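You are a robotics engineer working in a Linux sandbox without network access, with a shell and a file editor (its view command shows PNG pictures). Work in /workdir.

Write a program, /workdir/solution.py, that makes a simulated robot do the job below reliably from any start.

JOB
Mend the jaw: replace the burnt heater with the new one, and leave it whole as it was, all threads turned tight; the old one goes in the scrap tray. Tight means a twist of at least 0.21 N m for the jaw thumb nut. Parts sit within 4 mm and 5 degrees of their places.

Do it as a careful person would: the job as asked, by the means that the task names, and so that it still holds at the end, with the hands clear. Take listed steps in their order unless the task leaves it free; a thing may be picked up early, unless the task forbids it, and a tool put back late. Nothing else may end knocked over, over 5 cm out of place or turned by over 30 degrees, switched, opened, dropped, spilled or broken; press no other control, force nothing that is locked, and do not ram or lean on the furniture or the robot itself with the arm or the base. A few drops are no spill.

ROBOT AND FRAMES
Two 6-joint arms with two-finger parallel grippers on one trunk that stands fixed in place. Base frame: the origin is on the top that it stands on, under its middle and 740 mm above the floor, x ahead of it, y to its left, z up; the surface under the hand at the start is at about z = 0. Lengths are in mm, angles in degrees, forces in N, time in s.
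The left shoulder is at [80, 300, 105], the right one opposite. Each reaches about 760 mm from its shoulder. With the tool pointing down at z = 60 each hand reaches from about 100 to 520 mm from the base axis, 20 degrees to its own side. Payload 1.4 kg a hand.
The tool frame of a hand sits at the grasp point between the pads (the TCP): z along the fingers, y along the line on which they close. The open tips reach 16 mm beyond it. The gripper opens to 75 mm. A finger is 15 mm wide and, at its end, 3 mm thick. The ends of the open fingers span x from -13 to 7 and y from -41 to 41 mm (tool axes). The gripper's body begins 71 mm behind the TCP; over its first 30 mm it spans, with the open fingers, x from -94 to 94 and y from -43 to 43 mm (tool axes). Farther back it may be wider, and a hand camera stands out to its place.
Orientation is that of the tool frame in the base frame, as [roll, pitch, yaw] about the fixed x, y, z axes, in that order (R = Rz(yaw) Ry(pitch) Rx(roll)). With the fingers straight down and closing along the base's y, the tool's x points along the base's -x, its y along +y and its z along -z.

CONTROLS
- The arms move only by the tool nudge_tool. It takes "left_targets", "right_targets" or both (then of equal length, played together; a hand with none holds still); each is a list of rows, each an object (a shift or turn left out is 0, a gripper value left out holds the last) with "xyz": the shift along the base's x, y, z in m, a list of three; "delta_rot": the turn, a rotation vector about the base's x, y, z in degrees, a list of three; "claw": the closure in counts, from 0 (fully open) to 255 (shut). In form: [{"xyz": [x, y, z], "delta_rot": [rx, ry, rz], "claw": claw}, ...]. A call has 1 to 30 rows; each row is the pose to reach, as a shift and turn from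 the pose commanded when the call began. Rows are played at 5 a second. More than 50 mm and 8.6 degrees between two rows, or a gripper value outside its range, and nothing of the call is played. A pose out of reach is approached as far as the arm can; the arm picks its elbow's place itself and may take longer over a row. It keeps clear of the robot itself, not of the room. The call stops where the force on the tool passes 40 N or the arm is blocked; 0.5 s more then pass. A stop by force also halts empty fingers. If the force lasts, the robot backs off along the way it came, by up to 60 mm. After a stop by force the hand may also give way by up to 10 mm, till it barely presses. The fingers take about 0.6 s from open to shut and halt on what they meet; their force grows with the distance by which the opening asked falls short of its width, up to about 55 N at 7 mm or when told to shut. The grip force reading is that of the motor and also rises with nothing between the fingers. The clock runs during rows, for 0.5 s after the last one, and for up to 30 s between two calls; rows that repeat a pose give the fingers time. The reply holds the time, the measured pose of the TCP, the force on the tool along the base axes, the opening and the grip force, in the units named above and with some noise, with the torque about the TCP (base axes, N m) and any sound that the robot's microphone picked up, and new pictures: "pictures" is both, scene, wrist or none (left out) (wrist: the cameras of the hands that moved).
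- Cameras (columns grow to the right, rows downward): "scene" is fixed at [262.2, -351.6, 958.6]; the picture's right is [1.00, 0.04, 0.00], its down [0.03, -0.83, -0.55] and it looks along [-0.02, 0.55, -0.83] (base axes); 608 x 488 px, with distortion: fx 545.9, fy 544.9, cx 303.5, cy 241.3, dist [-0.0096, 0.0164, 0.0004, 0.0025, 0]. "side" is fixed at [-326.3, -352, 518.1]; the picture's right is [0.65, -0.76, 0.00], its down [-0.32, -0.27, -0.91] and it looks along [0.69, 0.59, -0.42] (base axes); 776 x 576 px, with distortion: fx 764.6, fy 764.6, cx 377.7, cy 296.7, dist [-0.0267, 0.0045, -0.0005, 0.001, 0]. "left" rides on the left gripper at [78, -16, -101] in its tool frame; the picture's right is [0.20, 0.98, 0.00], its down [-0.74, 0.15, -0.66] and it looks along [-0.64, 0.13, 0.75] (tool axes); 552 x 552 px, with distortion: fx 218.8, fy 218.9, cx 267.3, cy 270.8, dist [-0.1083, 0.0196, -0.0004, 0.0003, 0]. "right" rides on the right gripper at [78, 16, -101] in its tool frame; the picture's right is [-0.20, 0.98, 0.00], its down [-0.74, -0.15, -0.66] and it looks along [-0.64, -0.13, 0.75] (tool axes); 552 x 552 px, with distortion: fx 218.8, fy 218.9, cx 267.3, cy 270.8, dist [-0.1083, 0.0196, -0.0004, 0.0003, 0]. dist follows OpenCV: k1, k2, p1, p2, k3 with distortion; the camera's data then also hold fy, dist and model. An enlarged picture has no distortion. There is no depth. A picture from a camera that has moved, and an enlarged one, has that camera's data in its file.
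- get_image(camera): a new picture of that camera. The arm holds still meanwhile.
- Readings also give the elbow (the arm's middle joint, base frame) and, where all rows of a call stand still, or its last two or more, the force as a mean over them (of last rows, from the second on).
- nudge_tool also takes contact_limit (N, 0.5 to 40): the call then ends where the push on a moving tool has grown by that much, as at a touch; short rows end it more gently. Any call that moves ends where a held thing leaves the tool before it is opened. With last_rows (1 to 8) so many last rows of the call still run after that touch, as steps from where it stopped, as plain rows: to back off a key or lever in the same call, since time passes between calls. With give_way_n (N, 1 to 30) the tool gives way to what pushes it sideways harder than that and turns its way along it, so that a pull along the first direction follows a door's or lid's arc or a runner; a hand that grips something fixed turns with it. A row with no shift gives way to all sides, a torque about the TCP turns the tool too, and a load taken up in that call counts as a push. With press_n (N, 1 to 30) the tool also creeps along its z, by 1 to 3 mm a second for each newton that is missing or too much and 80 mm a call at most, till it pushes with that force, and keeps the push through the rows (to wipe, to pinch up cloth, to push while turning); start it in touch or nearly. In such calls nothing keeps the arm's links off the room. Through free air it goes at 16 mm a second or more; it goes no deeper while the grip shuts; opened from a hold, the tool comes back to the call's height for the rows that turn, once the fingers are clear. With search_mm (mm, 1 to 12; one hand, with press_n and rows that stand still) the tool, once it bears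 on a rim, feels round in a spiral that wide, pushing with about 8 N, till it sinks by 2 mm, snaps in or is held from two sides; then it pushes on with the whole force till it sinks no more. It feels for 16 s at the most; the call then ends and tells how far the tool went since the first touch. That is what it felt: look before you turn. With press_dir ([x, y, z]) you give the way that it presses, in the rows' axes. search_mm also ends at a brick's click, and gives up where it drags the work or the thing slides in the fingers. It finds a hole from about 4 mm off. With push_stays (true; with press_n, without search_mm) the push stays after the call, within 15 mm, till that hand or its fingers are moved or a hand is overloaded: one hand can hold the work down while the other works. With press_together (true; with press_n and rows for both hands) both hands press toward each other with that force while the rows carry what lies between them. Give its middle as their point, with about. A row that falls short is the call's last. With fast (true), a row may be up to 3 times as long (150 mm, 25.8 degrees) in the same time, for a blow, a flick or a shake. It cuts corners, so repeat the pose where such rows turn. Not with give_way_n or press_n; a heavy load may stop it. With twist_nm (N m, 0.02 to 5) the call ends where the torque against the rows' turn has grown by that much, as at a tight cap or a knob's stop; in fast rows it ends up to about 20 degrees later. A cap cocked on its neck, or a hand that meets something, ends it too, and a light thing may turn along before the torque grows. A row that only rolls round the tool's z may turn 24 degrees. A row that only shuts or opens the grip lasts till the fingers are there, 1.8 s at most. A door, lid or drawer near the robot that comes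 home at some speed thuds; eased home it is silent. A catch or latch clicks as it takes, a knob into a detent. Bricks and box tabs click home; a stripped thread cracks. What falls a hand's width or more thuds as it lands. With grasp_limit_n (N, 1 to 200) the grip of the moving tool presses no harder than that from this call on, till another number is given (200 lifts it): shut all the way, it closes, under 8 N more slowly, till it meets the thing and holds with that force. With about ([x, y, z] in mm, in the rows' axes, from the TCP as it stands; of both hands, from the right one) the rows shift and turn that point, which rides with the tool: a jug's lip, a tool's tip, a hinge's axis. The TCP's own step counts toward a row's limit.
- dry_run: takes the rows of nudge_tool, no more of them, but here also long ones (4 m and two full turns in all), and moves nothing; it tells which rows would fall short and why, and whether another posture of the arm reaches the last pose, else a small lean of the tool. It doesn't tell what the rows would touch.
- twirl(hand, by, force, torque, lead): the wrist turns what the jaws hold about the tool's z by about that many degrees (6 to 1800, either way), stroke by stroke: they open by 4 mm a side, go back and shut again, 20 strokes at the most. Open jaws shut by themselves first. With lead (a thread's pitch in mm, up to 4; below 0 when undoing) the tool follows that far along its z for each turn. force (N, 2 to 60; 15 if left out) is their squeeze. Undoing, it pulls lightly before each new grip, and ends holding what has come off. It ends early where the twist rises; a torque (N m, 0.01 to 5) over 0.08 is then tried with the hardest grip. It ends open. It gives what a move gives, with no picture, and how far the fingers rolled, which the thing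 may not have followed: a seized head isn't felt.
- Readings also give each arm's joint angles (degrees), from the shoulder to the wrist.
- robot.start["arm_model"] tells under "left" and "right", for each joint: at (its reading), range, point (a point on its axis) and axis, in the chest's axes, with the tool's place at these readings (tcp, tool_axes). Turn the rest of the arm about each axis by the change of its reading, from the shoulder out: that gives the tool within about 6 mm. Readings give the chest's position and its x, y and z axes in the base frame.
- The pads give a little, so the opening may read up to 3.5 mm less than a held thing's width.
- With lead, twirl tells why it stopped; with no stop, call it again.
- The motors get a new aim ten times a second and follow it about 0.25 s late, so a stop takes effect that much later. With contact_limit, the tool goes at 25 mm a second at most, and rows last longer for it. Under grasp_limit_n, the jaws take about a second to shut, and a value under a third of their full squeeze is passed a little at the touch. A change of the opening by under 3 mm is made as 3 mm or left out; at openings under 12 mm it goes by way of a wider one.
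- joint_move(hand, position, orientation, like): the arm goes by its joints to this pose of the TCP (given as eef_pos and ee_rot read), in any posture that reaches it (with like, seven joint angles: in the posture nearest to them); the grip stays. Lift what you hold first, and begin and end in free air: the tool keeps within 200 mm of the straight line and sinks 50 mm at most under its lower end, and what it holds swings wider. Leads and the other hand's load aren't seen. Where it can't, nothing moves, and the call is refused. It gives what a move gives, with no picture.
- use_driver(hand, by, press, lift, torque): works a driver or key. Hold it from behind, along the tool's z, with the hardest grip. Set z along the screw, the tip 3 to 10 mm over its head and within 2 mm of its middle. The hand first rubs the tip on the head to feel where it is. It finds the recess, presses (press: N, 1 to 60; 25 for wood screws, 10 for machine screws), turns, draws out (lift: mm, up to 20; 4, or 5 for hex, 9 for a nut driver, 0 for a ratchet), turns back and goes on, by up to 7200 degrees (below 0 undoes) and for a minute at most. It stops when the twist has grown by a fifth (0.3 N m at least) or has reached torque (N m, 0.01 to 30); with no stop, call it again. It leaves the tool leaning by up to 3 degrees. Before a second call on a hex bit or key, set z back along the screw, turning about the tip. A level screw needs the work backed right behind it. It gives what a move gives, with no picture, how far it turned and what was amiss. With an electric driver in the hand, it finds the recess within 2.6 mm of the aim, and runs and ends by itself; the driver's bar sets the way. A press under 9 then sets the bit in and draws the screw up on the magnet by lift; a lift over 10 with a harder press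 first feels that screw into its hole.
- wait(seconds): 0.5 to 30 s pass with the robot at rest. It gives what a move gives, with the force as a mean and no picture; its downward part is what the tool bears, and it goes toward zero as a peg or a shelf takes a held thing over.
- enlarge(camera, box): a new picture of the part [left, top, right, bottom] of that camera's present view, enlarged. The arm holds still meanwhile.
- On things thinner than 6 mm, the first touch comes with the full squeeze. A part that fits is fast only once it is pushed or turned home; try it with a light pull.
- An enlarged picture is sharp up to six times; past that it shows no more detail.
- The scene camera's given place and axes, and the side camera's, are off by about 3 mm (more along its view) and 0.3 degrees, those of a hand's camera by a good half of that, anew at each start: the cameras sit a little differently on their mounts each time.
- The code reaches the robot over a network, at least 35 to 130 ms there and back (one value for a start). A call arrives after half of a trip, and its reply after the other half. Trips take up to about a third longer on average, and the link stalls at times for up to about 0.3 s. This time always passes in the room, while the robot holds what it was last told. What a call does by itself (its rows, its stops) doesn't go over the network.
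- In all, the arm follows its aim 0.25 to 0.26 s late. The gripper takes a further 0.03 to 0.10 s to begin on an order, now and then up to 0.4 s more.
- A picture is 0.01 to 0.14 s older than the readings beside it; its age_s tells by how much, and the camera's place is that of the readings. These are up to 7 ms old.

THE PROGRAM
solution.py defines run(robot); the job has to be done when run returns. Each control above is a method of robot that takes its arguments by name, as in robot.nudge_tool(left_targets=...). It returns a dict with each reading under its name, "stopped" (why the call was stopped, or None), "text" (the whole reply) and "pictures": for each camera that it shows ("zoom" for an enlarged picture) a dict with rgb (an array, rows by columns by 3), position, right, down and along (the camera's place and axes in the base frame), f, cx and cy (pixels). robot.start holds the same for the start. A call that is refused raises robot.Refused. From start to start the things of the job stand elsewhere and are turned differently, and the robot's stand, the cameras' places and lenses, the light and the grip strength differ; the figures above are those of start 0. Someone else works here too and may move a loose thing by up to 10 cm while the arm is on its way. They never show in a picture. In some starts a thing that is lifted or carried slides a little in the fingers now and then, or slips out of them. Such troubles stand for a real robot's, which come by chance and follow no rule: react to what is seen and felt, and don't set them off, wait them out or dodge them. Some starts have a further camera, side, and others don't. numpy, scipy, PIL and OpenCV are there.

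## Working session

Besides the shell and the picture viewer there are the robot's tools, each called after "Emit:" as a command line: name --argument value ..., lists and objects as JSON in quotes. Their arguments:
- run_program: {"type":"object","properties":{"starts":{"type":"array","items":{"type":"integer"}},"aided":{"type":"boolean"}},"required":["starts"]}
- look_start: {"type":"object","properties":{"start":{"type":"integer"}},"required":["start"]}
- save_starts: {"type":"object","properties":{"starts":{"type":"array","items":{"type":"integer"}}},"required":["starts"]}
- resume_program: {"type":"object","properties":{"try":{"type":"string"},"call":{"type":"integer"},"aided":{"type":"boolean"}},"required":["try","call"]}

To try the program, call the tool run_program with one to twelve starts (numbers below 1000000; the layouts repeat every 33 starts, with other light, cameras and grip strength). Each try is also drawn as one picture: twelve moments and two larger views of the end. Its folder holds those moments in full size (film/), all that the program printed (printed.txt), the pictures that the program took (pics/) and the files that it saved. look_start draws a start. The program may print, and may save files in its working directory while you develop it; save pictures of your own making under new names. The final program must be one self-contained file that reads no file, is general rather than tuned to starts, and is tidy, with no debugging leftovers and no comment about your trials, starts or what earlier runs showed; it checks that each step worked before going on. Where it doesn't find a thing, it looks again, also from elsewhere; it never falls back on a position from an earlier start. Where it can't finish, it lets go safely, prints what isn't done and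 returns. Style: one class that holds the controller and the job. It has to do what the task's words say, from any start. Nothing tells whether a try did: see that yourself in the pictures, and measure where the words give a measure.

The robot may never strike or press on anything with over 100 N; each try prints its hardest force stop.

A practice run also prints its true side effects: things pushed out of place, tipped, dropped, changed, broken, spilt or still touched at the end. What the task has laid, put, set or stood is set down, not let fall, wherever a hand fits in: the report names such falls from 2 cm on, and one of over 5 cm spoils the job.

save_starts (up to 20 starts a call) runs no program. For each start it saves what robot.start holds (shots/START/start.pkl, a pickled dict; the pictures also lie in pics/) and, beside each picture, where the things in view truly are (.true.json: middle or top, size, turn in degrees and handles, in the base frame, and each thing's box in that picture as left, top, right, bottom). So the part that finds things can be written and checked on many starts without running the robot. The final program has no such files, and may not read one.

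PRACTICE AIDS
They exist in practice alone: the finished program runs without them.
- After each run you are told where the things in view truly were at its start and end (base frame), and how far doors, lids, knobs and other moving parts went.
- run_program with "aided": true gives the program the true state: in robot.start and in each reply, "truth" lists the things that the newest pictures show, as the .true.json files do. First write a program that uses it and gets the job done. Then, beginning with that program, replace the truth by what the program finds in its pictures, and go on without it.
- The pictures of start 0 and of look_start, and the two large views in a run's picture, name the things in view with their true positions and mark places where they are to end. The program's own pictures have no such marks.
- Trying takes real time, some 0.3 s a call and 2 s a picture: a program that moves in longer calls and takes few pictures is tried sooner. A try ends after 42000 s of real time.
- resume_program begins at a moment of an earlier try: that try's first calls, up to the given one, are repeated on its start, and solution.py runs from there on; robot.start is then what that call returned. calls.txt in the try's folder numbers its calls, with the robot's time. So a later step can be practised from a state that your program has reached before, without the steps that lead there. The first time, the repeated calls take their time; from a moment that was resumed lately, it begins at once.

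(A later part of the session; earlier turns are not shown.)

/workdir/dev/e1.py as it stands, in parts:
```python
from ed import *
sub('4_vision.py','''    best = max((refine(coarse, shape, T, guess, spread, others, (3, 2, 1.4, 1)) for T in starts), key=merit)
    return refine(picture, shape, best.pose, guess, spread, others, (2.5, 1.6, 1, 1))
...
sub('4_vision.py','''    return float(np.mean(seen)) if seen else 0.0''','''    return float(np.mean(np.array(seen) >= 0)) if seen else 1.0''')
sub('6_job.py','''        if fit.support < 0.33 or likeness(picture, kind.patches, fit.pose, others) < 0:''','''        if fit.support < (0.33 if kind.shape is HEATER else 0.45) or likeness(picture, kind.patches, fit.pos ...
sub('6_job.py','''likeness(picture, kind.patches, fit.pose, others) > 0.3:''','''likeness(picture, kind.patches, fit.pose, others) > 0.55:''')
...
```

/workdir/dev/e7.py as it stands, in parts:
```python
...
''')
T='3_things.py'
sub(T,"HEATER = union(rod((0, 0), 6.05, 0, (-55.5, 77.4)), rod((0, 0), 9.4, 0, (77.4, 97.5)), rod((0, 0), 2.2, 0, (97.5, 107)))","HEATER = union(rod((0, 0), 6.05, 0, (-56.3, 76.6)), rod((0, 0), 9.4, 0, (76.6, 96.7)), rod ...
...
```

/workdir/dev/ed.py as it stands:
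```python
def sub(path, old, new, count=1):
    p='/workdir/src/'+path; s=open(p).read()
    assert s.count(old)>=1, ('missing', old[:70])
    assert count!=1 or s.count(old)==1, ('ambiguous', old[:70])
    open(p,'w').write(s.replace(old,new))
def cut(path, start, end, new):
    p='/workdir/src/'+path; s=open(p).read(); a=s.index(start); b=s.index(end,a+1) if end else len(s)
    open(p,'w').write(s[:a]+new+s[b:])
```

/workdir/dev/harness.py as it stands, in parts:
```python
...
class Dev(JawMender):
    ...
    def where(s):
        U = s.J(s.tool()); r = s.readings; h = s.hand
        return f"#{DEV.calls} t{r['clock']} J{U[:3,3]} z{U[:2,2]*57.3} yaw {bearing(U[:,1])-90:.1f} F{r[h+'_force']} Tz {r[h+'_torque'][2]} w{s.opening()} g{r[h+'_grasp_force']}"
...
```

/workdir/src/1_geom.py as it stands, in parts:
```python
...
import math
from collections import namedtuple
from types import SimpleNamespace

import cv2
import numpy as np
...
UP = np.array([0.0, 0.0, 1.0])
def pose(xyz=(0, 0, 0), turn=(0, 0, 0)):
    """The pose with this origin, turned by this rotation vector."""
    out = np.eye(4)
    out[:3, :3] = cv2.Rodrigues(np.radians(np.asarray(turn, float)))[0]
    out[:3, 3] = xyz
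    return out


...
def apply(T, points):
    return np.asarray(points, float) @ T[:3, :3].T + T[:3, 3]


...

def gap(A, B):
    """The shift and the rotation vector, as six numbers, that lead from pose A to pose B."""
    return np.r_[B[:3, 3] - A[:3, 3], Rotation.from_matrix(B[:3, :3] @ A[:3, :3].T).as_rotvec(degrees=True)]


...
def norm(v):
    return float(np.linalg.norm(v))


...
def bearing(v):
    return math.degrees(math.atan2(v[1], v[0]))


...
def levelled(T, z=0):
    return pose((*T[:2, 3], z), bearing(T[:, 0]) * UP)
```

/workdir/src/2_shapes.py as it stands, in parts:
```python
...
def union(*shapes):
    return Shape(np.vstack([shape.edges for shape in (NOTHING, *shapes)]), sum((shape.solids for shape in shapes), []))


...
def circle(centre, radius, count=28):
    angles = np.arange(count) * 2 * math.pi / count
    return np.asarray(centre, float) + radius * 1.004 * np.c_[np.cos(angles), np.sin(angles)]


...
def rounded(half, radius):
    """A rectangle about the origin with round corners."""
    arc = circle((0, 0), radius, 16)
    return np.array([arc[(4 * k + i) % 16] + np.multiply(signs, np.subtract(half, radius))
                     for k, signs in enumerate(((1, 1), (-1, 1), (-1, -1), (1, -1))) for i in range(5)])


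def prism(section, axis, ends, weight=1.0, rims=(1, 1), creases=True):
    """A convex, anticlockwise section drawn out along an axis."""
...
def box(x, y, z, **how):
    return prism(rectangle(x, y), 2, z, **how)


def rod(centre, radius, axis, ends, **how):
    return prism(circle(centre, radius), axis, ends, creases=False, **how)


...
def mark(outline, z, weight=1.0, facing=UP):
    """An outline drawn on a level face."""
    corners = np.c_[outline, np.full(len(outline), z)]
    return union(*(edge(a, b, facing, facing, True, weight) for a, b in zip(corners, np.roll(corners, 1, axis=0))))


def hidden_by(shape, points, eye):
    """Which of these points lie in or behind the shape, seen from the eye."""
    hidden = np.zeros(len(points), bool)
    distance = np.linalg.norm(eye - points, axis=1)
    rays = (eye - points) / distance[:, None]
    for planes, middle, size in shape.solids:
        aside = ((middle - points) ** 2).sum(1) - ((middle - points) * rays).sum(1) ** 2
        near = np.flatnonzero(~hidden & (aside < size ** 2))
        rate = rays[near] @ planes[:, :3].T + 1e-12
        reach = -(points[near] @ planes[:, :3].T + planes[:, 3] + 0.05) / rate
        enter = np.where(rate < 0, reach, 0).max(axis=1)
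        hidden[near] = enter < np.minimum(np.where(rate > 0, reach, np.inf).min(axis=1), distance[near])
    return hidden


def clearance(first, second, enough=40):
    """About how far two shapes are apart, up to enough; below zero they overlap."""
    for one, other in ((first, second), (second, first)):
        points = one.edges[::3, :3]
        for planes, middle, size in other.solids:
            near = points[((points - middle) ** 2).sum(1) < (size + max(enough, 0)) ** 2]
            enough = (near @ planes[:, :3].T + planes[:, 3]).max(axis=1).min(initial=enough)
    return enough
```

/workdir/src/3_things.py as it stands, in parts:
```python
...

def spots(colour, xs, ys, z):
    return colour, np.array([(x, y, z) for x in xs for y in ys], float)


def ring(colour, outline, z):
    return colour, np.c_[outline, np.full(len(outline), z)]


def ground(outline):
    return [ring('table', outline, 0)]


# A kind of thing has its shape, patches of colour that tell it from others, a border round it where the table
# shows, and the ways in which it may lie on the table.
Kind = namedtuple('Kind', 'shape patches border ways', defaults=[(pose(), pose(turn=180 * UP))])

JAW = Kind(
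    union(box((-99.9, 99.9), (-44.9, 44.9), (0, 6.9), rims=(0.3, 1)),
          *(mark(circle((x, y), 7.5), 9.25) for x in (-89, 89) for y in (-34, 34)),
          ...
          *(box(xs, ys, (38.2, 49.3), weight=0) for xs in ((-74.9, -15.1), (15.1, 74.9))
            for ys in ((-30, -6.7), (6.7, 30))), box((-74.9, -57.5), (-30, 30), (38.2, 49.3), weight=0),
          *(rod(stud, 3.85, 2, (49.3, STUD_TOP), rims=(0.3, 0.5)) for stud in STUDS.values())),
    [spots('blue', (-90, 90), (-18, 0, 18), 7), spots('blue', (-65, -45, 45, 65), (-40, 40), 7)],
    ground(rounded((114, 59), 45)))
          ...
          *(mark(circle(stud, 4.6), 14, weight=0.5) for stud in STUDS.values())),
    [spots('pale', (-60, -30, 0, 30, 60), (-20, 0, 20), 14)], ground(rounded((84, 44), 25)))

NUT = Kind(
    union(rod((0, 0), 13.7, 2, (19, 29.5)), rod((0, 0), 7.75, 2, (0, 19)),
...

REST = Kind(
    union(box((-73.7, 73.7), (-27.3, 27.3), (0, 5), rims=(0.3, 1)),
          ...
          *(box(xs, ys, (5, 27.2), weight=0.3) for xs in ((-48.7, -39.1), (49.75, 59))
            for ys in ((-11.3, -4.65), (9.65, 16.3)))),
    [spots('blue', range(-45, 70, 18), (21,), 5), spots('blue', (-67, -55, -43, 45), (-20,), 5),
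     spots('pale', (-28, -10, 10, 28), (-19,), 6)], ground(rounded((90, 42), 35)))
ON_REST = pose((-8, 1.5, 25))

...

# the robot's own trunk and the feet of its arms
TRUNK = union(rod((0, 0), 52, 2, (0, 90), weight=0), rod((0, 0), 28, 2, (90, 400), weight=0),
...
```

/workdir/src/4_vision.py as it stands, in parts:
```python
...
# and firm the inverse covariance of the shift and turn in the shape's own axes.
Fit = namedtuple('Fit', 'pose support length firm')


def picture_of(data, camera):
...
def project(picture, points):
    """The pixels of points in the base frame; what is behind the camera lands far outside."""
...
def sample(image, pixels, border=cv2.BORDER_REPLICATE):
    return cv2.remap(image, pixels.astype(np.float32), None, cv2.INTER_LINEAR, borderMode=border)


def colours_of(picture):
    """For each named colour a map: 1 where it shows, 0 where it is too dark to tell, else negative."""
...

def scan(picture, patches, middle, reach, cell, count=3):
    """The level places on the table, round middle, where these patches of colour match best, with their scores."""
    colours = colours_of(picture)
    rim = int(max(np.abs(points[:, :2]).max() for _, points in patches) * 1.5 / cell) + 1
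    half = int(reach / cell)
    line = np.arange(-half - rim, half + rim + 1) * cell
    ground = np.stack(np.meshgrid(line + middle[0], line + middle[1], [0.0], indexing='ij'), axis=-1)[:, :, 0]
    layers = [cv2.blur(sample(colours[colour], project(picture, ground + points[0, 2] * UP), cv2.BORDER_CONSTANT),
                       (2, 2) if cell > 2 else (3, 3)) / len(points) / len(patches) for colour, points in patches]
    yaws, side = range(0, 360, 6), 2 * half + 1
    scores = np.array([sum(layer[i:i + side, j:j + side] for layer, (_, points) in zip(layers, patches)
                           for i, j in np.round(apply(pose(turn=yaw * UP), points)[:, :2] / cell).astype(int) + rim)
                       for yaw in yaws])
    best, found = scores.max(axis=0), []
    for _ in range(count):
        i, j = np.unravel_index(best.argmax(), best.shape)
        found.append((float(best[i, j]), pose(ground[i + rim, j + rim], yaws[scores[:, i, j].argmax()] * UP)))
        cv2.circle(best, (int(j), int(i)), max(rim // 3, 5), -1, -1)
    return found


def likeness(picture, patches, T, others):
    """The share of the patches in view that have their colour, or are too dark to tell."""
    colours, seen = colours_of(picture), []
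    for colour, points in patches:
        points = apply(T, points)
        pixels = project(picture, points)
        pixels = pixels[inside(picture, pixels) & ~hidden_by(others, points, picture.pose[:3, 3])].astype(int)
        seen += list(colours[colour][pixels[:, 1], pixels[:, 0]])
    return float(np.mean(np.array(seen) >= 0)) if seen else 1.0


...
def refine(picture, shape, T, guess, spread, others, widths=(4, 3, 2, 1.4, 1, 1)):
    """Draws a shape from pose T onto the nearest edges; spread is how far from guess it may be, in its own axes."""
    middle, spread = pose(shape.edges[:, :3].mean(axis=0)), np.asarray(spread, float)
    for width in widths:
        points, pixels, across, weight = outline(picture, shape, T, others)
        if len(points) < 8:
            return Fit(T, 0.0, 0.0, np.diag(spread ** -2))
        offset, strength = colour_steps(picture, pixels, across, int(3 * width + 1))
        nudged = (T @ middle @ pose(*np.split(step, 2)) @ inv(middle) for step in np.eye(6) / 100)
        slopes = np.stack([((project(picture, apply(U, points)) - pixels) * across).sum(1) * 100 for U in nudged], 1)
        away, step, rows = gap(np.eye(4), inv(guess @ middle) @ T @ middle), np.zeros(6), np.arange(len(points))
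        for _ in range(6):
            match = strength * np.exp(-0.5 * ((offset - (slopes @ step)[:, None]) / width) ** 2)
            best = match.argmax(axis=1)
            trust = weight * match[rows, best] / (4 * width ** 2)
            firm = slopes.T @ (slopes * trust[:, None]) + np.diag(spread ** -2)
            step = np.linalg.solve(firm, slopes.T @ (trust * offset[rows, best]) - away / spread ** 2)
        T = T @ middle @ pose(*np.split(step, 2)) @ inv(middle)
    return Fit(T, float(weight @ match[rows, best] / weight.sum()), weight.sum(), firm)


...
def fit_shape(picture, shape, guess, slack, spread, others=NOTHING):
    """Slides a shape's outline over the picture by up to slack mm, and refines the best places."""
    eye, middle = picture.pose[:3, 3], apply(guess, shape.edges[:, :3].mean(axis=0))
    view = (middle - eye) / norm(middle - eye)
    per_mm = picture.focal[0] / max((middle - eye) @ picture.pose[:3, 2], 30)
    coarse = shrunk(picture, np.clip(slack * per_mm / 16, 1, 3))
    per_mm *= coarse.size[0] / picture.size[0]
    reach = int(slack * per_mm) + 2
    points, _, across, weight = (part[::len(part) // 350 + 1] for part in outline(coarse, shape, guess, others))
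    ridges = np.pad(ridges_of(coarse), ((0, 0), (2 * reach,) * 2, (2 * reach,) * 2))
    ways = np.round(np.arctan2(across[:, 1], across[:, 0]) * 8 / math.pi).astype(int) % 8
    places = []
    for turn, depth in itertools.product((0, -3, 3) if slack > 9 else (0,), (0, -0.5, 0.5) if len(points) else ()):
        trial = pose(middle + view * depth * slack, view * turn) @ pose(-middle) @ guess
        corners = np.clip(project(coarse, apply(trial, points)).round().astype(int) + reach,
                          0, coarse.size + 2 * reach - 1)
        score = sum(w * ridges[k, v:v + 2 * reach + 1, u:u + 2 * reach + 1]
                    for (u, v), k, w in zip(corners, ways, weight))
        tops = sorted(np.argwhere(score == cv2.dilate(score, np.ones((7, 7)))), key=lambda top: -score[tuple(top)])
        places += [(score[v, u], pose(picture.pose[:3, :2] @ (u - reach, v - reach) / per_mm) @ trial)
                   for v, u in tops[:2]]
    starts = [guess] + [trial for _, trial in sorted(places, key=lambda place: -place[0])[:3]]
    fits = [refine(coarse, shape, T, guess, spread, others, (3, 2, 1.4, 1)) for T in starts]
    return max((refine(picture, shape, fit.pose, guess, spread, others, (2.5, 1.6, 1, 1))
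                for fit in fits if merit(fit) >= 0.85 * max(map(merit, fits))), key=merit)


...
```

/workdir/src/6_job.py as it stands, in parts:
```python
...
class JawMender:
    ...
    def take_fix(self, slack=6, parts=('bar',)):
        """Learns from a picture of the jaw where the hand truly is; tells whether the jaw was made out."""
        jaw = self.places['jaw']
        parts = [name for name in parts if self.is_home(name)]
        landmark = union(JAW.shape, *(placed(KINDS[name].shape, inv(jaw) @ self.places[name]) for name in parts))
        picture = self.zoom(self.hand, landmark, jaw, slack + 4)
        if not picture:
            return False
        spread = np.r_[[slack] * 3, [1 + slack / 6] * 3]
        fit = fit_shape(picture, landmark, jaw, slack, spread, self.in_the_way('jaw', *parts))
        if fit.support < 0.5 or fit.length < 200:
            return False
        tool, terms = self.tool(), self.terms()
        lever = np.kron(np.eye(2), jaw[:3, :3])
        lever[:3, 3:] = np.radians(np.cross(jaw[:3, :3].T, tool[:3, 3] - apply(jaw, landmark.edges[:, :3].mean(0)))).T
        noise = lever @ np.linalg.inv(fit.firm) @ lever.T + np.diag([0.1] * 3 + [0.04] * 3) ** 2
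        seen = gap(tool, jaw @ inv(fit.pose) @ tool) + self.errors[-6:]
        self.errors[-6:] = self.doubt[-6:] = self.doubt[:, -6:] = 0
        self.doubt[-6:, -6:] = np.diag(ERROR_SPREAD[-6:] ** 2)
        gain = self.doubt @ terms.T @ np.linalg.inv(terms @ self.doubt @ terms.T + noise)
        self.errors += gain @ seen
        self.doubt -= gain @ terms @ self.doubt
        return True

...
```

View /workdir/view/m1.png

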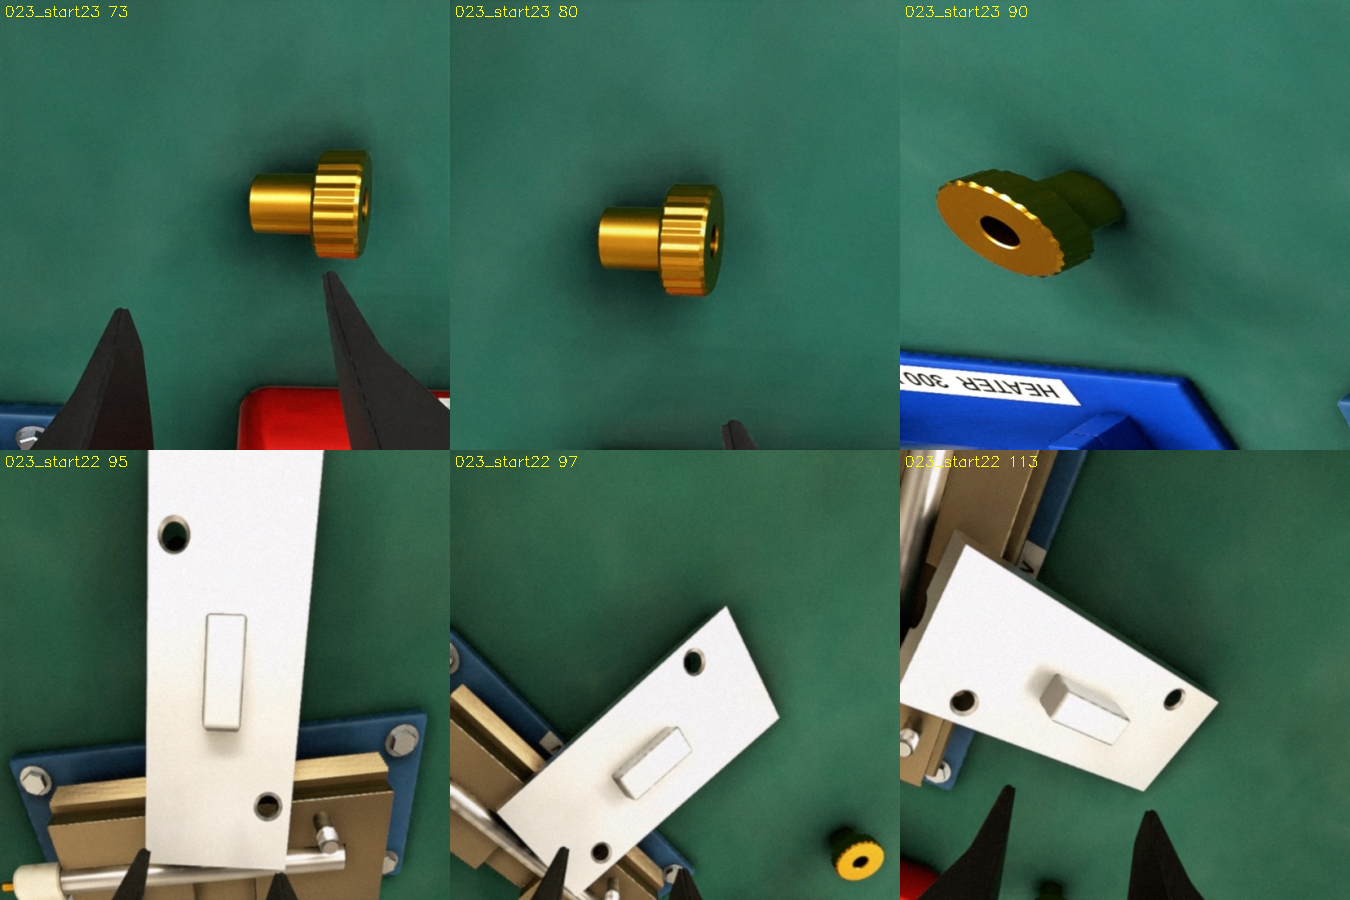

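```bash
cd /workdir && cp -r src old/src_023 && cat > dev/e2.py <<'E'
from ed import *
# ---- geometry
sub('1_geom.py','''def gap(A, B):''','''def backed(T, by):
    """A hand's pose drawn back upward, as steeply as it can without its pads moving sideways."""
    way = UP - T[2, 1] * T[:3, 1]
    return pose(by * way / norm(way)) @ T


def gap(A, B):''')
sub('1_geom.py','''    return pose((*T[:2, 3], z), bearing(T[:, 0]) * UP)
''','''    return pose((*T[:2, 3], z), (bearing(T[:, 1]) - 90) * UP)


def cheapest(options, further):
    """Of these pairs of a cost and an option, the best one once a further cost is added; else inf and None."""
    best = math.inf, None
    for cost, option in sorted(options, key=itemgetter(0)):
        if cost < best[0]:
            best = min(best, (cost + further(option), option), key=itemgetter(0))
    return best
''')
sub('1_geom.py','''from collections import namedtuple
''','''from collections import namedtuple
from functools import reduce
from operator import itemgetter
''')
cut('2_shapes.py','def hidden_by','def clearance','''def free_run(shape, points, ends):
    """How far each point gets on the straight way to its end before it is in the shape; inf if it never is."""
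    run = np.full(len(points), np.inf)
    distance = np.linalg.norm(ends - points, axis=1)
    rays = (ends - points) / distance[:, None]
    for planes, middle, size in shape.solids:
        aside = ((middle - points) ** 2).sum(1) - ((middle - points) * rays).sum(1) ** 2
        near = np.flatnonzero(aside < size ** 2)
        rate = rays[near] @ planes[:, :3].T + 1e-12
        reach = -(points[near] @ planes[:, :3].T + planes[:, 3] + 0.05) / rate
        enter = np.where(rate < 0, reach, 0).max(axis=1)
        hit = enter < np.minimum(np.where(rate > 0, reach, np.inf).min(axis=1), distance[near])
        run[near] = np.minimum(run[near], np.where(hit, enter, np.inf))
    return run


def hidden_by(shape, points, eye):
    """Which of these points lie in or behind the shape, seen from the eye."""
    return free_run(shape, points, eye) < np.inf


def middle_of(shape):
    return shape.edges[:, :3].mean(axis=0)


def grounded(shape, turn):
    """The pose in which a shape, turned so, touches the table with its middle over the origin."""
    T = pose(turn=turn)
    return pose((*-apply(T, middle_of(shape))[:2], -apply(T, shape.edges[:, :3])[:, 2].min())) @ T


''')
sub('4_vision.py','pose(shape.edges[:, :3].mean(axis=0))','pose(middle_of(shape))')
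sub('4_vision.py','apply(guess, shape.edges[:, :3].mean(axis=0))','apply(guess, middle_of(shape))')
sub('6_job.py','apply(jaw, landmark.edges[:, :3].mean(0))','apply(jaw, middle_of(landmark))')
# ---- things
cut('3_things.py','# A kind of thing has','JAW = Kind(','''# A kind of thing has its shape, patches of colour that tell it from others, a border round it where the table
# shows, and the ways in which it may lie on the table. One that may lean on others has feet, and tilts to be tried.
Kind = namedtuple('Kind', 'shape patches border ways feet tilts',
                  defaults=[(pose(), pose(turn=180 * UP)), np.zeros((1, 3)), [(0, 0, 0)]])

''')
sub('3_things.py',''' for ys in ((-30, -6.7), (6.7, 30))), box((-74.9, -57.5), (-30, 30), (38.2, 49.3), weight=0),
''',''' for ys in ((-30, -6.7), (6.7, 30))), box((-74.9, -57.5), (-30, 30), (38.2, 49.3), weight=0),
          *(box(xs, (-7, 7), (38.2, 42.7), weight=0) for xs in ((-58, -15.1), (15.1, 74.9))),
''')
sub('3_things.py','''ground(rounded((84, 44), 25)))
''','''ground(rounded((84, 44), 25)), [pose()],
    lattice(np.linspace(-68, 68, 18), np.linspace(-27, 27, 8), 0),
    lattice((0, -12, 12, -24, 24, -36, 36, -48, 48), (0, -12, 12, -24, 24), 0))
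''')
cut('3_things.py','def spots(','def ring(','''def lattice(xs, ys, z):
    return np.array([(x, y, z) for x in xs for y in ys], float)


def spots(colour, xs, ys, z):
    return colour, lattice(xs, ys, z)


''')
cut('3_things.py','NUT = Kind(','REST = Kind(','''NUT_SHAPE = union(rod((0, 0), 13.7, 2, (19, 29.5)), rod((0, 0), 7.75, 2, (0, 19)),
                  mark(circle((0, 0), 4.25), 29.5), mark(circle((0, 0), 4.25), 0, facing=-UP))
ON_SIDE, TOPPLING = 72.6, 108  # a nut's tilt when it lies on its side, and one from which it falls on its side
NUT = Kind(NUT_SHAPE, [ring('brass', circle((0, 0), 9, 10), 29)], ground(circle((0, 0), 30, 12)),
           [pose(), grounded(NUT_SHAPE, (0, 180, 0)),
            *(pose(turn=yaw * UP) @ grounded(NUT_SHAPE, (0, ON_SIDE, 0)) for yaw in range(0, 360, 24))])

HEATER = union(rod((0, 0), 6.05, 0, (-56.3, 76.6)), rod((0, 0), 9.4, 0, (76.6, 96.7)), rod((0, 0), 2.2, 0, (96.7, 106)))
LYING = (ground(rounded((100, 20), 15) + (25, 0)), [pose(turn=yaw * UP) @ pose((-20, 0, 7)) for yaw in (0, 180)],
         lattice(range(-76, 77, 4), (0,), 0), lattice((0,), sorted(range(-36, 37, 6), key=abs), 0))
OLD_HEATER = Kind(HEATER, [spots('dark', range(-50, 95, 10), (0,), 0)], *LYING)
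NEW_HEATER = Kind(HEATER, [spots('pale', range(-50, 75, 20), (0,), 3), spots('pale', (83, 92), (-4, 4), 5)], *LYING)

''')
sub('3_things.py','''ON_REST = pose(''','''ON_REST = pose(''')
sub('3_things.py','''            for ys in ((-11.3, -4.65), (9.65, 16.3)))),''','''            for ys in ((-11.3, -4.65), (9.65, 16.3))),
          *(box(xs, (-5, 10), (5, 18.5), weight=0) for xs in ((-48.7, -39.1), (49.75, 59)))),''')
sub('3_things.py','''# the robot's own trunk''','''# the room behind the jaw, where the leaflet stands
KEEP_OUT = prism(np.array([(75, 0), (400, 0), (400, 265), (170, 265)], float), 0, (-400, 400), weight=0)

# the robot's own trunk''')
# ---- vision
cut('4_vision.py','def scan(','def likeness(','''def resting(relief, rim, feet, turns):
    """For a thing turned in one of these ways over each inner cell of a relief: the lowest way, and its height."""
    side = len(relief) - 2 * rim
    heights = np.array([reduce(np.maximum, (relief[i:i + side, j:j + side] - drop for i, j, drop in cells))
                        for cells in (np.round(apply(turn, feet) / (CELL, CELL, 1)).astype(np.int16) + np.int16(
                            [rim, rim, 0]) for turn in turns)])
    return heights.argmin(axis=0), heights.min(axis=0)


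def scan(picture, kind, things, middle, reach, count=4):
    """Where round middle a thing's colours match best, as it would rest on the table or on the things, with scores."""
    patches = [(colour, apply(kind.ways[0], points)) for colour, points in kind.patches + kind.border]
    rim = int(max(np.abs(points[:, :2]).max() for _, points in patches) * 1.5 / CELL) + 1
    line = np.arange(-(reach // CELL) - rim, reach // CELL + rim + 1) * CELL
    space = np.stack(np.meshgrid(line + middle[0], line + middle[1], np.arange(0, 112, CELL), indexing='ij'), axis=-1)
    table = space[:, :, 0].reshape(-1, 3)
    relief = np.maximum(300 - free_run(things, table + 300 * UP, table), 0).reshape(len(line), -1).astype(np.int16)
    colours, pixels = colours_of(picture), project(picture, space).reshape(len(line), -1, 2)
    shown = {colour: sample(cv2.blur(colours[colour], (3, 3)), pixels, cv2.BORDER_CONSTANT).reshape(space.shape[:3])
             for colour, _ in patches}
    if 'table' in shown:  # next to other things, any colour but the thing's own will do for its border
        crowded = cv2.dilate(np.uint8((relief > 0) & (relief < 70)), np.ones((15, 15))) > 0
        shown['table'][crowded] = np.maximum(shown['table'], -shown[patches[0][0]])[crowded]
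    cells = np.mgrid[rim:len(line) - rim, rim:len(line) - rim]
    best, poses = np.full(cells[0].shape, -1.0), np.zeros((*cells[0].shape, 4, 4))
    for yaw in range(0, 360, 6):
        turns = np.array([pose(turn=yaw * UP) @ pose(turn=tilt) for tilt in kind.tilts])
        tilt, height = resting(relief, rim, kind.feet, turns)
        score = -2.0 * (height > 76)
        for colour, points in patches:
            for offsets in np.round(np.einsum('tij,pj->pit', turns[:, :3, :3], points) / CELL).astype(int):
                i, j, k = offsets[:, tilt] + (*cells, (height + CELL // 2) // CELL)
                score += shown[colour][i, j, np.clip(k, 0, space.shape[2] - 1)] / len(points) / len(patches)
        better = score > best
        best[better], poses[better] = score[better], turns[tilt[better]]
        poses[better, :3, 3] = space[rim:-rim, rim:-rim, 0][better] + np.outer(height[better], UP)
    for _ in range(count):
        i, j = np.unravel_index(best.argmax(), best.shape)
        yield best[i, j], poses[i, j]
        cv2.circle(best, (int(j), int(i)), max(rim // 4, 5), -1, -1)


''')
sub('4_vision.py','''Fit = namedtuple('Fit', 'pose support length firm')
''','''Fit = namedtuple('Fit', 'pose support length firm')
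CELL = 4  # the mesh, in mm, on which places are tried
''')
E
cd dev && python3 e2.py && grep -n "def \|^class" ../src/6_job.py | head -80
```

```text
16:class JawMender:
19:    def __init__(self, robot):
31:    def note(self, readings):
34:    def opening(self):
37:    def terms(self):
40:    def tool(self):
44:    def aim(self, target):
50:    def place_of(self, name):
53:    def things(self, *but):
57:    def body(self, opening=None):
64:    def send(self, steps, claw=None, **options):
76:    def follow(self, waypoints, mm=30, **options):
86:    def settle(self, target, within=0.9):
94:    def leant(self, T):
100:    def travel(self, target):
113:    def rise(self, by):
116:    def lower(self, target, beyond):
127:    def roll(self, by, rise=0, rate=22, **options):
138:    def open(self, width):
143:    def shut(self, name, squeeze=None):
153:    def shoot(self, camera, part=None):
160:    def zoom(self, camera, shape, T, slack):
168:    def in_the_way(self, *but):
175:    def calibrate_eye(self):
184:    def take_fix(self, slack=6, parts=('bar',)):
208:    def measure(self, name, slack=5):
230:    def spot(self, kind, camera, middle, reach):
245:    def find(self, name, kind, middle, reach, lookouts):
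259:    def lookouts(self, spots):
264:    def find_big(self, name, kind):
270:    def seek(self, name):
283:    def home(self, name):
288:    def is_home(self, name, mm=3, degrees=3):
295:    def awkwardness(self, T, body, things):
303:    def choose_grasp(self, name, goals):
322:    def choose_goal(self, goals):
334:    def near_jaw(self):
337:    def pick(self, name, goals):
359:    def hold_over(self, goal, height, within):
370:    def set_down(self, goal, height, within, beyond):
380:    def let_go(self):
390:    def put(self, goal, height, within=3, beyond=8):
395:    def free_places(self, name):
408:    def facing(self, goal, yaw):
415:    def nut_height(self, name):
418:    def on_stud(self, name):
422:    def over_nut(self, name, yaw):
427:    def fix_if_doubtful(self):
432:    def straddle(self, name, yaw):
449:    def unscrew(self, name):
464:    def tighten(self, name):
479:    def use(self, hand):
483:    def survey(self):
511:    def take_off(self, name):
523:    def in_tray(self):
526:    def is_scrapped(self, name):
530:    def scrap(self, name):
541:    def lay_in(self, name):
552:    def close(self, name):
559:    def screw_on(self, name):
579:    def persist(self, step, name):
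592:    def withdraw(self):
601:    def mend(self):
613:def run(robot):
```

```bash
cd /workdir && ls && wc -l src/* && cat src/1_geom.py src/2_shapes.py
```

```text
dev
exp
mk
old
pics
runs
shots
solution.py
src
start0
tools
view
   99 src/1_geom.py
  132 src/2_shapes.py
  128 src/3_things.py
  221 src/4_vision.py
   76 src/5_arm.py
  614 src/6_job.py
 1270 total
"""Replaces the burnt heater of a crimp jaw, with the arm that stands nearest to it.

Things are found by their colours and then measured by fitting their edges to enlarged pictures. The jaw is
bolted down and serves as the landmark from which the error of the arm's readings is learnt.
Poses are 4 x 4 matrices in the base frame; lengths are in mm and angles in degrees.
"""
import itertools
import math
from collections import namedtuple
from functools import reduce
from operator import itemgetter
from types import SimpleNamespace

import cv2
import numpy as np
from scipy.spatial import ConvexHull
from scipy.spatial.transform import Rotation

# ------------------------------------------------------------------------------------------------ poses

UP = np.array([0.0, 0.0, 1.0])


def pose(xyz=(0, 0, 0), turn=(0, 0, 0)):
    """The pose with this origin, turned by this rotation vector."""
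    out = np.eye(4)
    out[:3, :3] = cv2.Rodrigues(np.radians(np.asarray(turn, float)))[0]
    out[:3, 3] = xyz
    return out


def framed(origin, axes):
    """The pose with this origin and these x, y and z axes."""
    return pose(origin, Rotation.from_matrix(np.transpose(axes)).as_rotvec(degrees=True))


def inv(T):
    out = np.eye(4)
    out[:3, :3] = T[:3, :3].T
    out[:3, 3] = -T[:3, :3].T @ T[:3, 3]
    return out


def apply(T, points):
    return np.asarray(points, float) @ T[:3, :3].T + T[:3, 3]


def raised(T, by):
    return pose(by * UP) @ T


def backed(T, by):
    """A hand's pose drawn back upward, as steeply as it can without its pads moving sideways."""
    way = UP - T[2, 1] * T[:3, 1]
    return pose(by * way / norm(way)) @ T


def gap(A, B):
    """The shift and the rotation vector, as six numbers, that lead from pose A to pose B."""
    return np.r_[B[:3, 3] - A[:3, 3], Rotation.from_matrix(B[:3, :3] @ A[:3, :3].T).as_rotvec(degrees=True)]


def stepped(T, step):
    """The pose that this shift and rotation vector lead to."""
    out = pose(turn=step[3:]) @ T
    out[:3, 3] = T[:3, 3] + step[:3]
    return out


def norm(v):
    return float(np.linalg.norm(v))


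def wrap(angle):
    return (angle + 180) % 360 - 180


def bearing(v):
    return math.degrees(math.atan2(v[1], v[0]))


def slant(a, b=UP):
    """The angle between two unit vectors."""
    return math.degrees(math.acos(np.clip(np.dot(a, b), -1, 1)))


def levelled(T, z=0):
    return pose((*T[:2, 3], z), (bearing(T[:, 1]) - 90) * UP)


def cheapest(options, further):
    """Of these pairs of a cost and an option, the best one once a further cost is added; else inf and None."""
    best = math.inf, None
    for cost, option in sorted(options, key=itemgetter(0)):
        if cost < best[0]:
            best = min(best, (cost + further(option), option), key=itemgetter(0))
    return best


# ------------------------------------------------------------------------------------------------ shapes

# A row of edges holds a point, the edge's direction, the two faces that meet there, whether they meet in a crease,
# how much the edge counts and the length that the point stands for. A solid is convex: its planes and a ball round it.
Shape = namedtuple('Shape', 'edges solids')
NOTHING = Shape(np.zeros((0, 15)), [])


def union(*shapes):
    return Shape(np.vstack([shape.edges for shape in (NOTHING, *shapes)]), sum((shape.solids for shape in shapes), []))


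def placed(shape, T):
    rows, back = shape.edges.copy(), inv(T)
    rows[:, :3] = apply(T, rows[:, :3])
    rows[:, 3:12] = (rows[:, 3:12].reshape(-1, 3) @ T[:3, :3].T).reshape(-1, 9)
    return Shape(rows, [(planes @ back, apply(T, middle), size) for planes, middle, size in shape.solids])


def edges_of(shape):
    """The edges that count, without the solids."""
    return Shape(shape.edges[shape.edges[:, 13] > 0], [])


def edge(a, b, face1, face2, crease, weight):
    length = norm(b - a)
    count = int(length / (1.5 if weight else 8) + 0.77) or 1
    points = a + np.outer((np.arange(count) + 0.5) / count, b - a)
    common = np.r_[(b - a) / length, face1, face2, crease, weight, length / count]
    return Shape(np.hstack([points, np.tile(common, (count, 1))]), [])


def solid(corners):
    middle = corners.mean(axis=0)
    planes = np.unique(ConvexHull(corners).equations.round(4), axis=0)
    return Shape(NOTHING.edges, [(planes, middle, np.linalg.norm(corners - middle, axis=1).max())])


def circle(centre, radius, count=28):
    angles = np.arange(count) * 2 * math.pi / count
    return np.asarray(centre, float) + radius * 1.004 * np.c_[np.cos(angles), np.sin(angles)]


def rectangle(x, y):
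    return np.array([(x[0], y[0]), (x[1], y[0]), (x[1], y[1]), (x[0], y[1])], float)


def rounded(half, radius):
    """A rectangle about the origin with round corners."""
    arc = circle((0, 0), radius, 16)
    return np.array([arc[(4 * k + i) % 16] + np.multiply(signs, np.subtract(half, radius))
                     for k, signs in enumerate(((1, 1), (-1, 1), (-1, -1), (1, -1))) for i in range(5)])


def prism(section, axis, ends, weight=1.0, rims=(1, 1), creases=True):
    """A convex, anticlockwise section drawn out along an axis."""
    frame = np.roll(np.eye(3), -(axis + 1), axis=0)
    rings = [np.c_[section, np.full(len(section), end)] @ frame for end in ends]
    sides = np.cross(np.roll(rings[0], -1, axis=0) - rings[0], frame[2])
    sides /= np.linalg.norm(sides, axis=1)[:, None]
    parts = [solid(np.vstack(rings))]
    for i in range(len(section)):
        parts.append(edge(rings[0][i], rings[1][i], sides[i - 1], sides[i], creases, weight))
        parts += [edge(ring[i - 1], ring[i], sides[i - 1], sign * frame[2], True, weight * rim)
                  for ring, sign, rim in zip(rings, (-1, 1), rims)]
    return union(*parts)


def box(x, y, z, **how):
    return prism(rectangle(x, y), 2, z, **how)


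def rod(centre, radius, axis, ends, **how):
    return prism(circle(centre, radius), axis, ends, creases=False, **how)


def taper(near, far, weight):
    """The solid between two four-cornered sections; only its outline shows."""
    sides = np.cross(np.roll(far, -1, axis=0) - near, far - np.roll(near, -1, axis=0))
    outward = np.sign((sides * (near - (near + far).mean(axis=0) / 2)).sum(1))
    sides *= (outward / np.linalg.norm(sides, axis=1))[:, None]
    return union(solid(np.vstack([near, far])),
                 *(edge(near[i], far[i], sides[i - 1], sides[i], False, weight) for i in range(4)))


def mark(outline, z, weight=1.0, facing=UP):
    """An outline drawn on a level face."""
    corners = np.c_[outline, np.full(len(outline), z)]
    return union(*(edge(a, b, facing, facing, True, weight) for a, b in zip(corners, np.roll(corners, 1, axis=0))))


def free_run(shape, points, ends):
    """How far each point gets on the straight way to its end before it is in the shape; inf if it never is."""
    run = np.full(len(points), np.inf)
    distance = np.linalg.norm(ends - points, axis=1)
    rays = (ends - points) / distance[:, None]
    for planes, middle, size in shape.solids:
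        aside = ((middle - points) ** 2).sum(1) - ((middle - points) * rays).sum(1) ** 2
        near = np.flatnonzero(aside < size ** 2)
        rate = rays[near] @ planes[:, :3].T + 1e-12
        reach = -(points[near] @ planes[:, :3].T + planes[:, 3] + 0.05) / rate
        enter = np.where(rate < 0, reach, 0).max(axis=1)
        hit = enter < np.minimum(np.where(rate > 0, reach, np.inf).min(axis=1), distance[near])
        run[near] = np.minimum(run[near], np.where(hit, enter, np.inf))
    return run


def hidden_by(shape, points, eye):
    """Which of these points lie in or behind the shape, seen from the eye."""
    return free_run(shape, points, eye) < np.inf


def middle_of(shape):
    return shape.edges[:, :3].mean(axis=0)


def grounded(shape, turn):
    """The pose in which a shape, turned so, touches the table with its middle over the origin."""
    T = pose(turn=turn)
    return pose((*-apply(T, middle_of(shape))[:2], -apply(T, shape.edges[:, :3])[:, 2].min())) @ T


def clearance(first, second, enough=40):
    """About how far two shapes are apart, up to enough; below zero they overlap."""
    for one, other in ((first, second), (second, first)):
        points = one.edges[::3, :3]
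        for planes, middle, size in other.solids:
            near = points[((points - middle) ** 2).sum(1) < (size + max(enough, 0)) ** 2]
            enough = (near @ planes[:, :3].T + planes[:, 3]).max(axis=1).min(initial=enough)
    return enough
```

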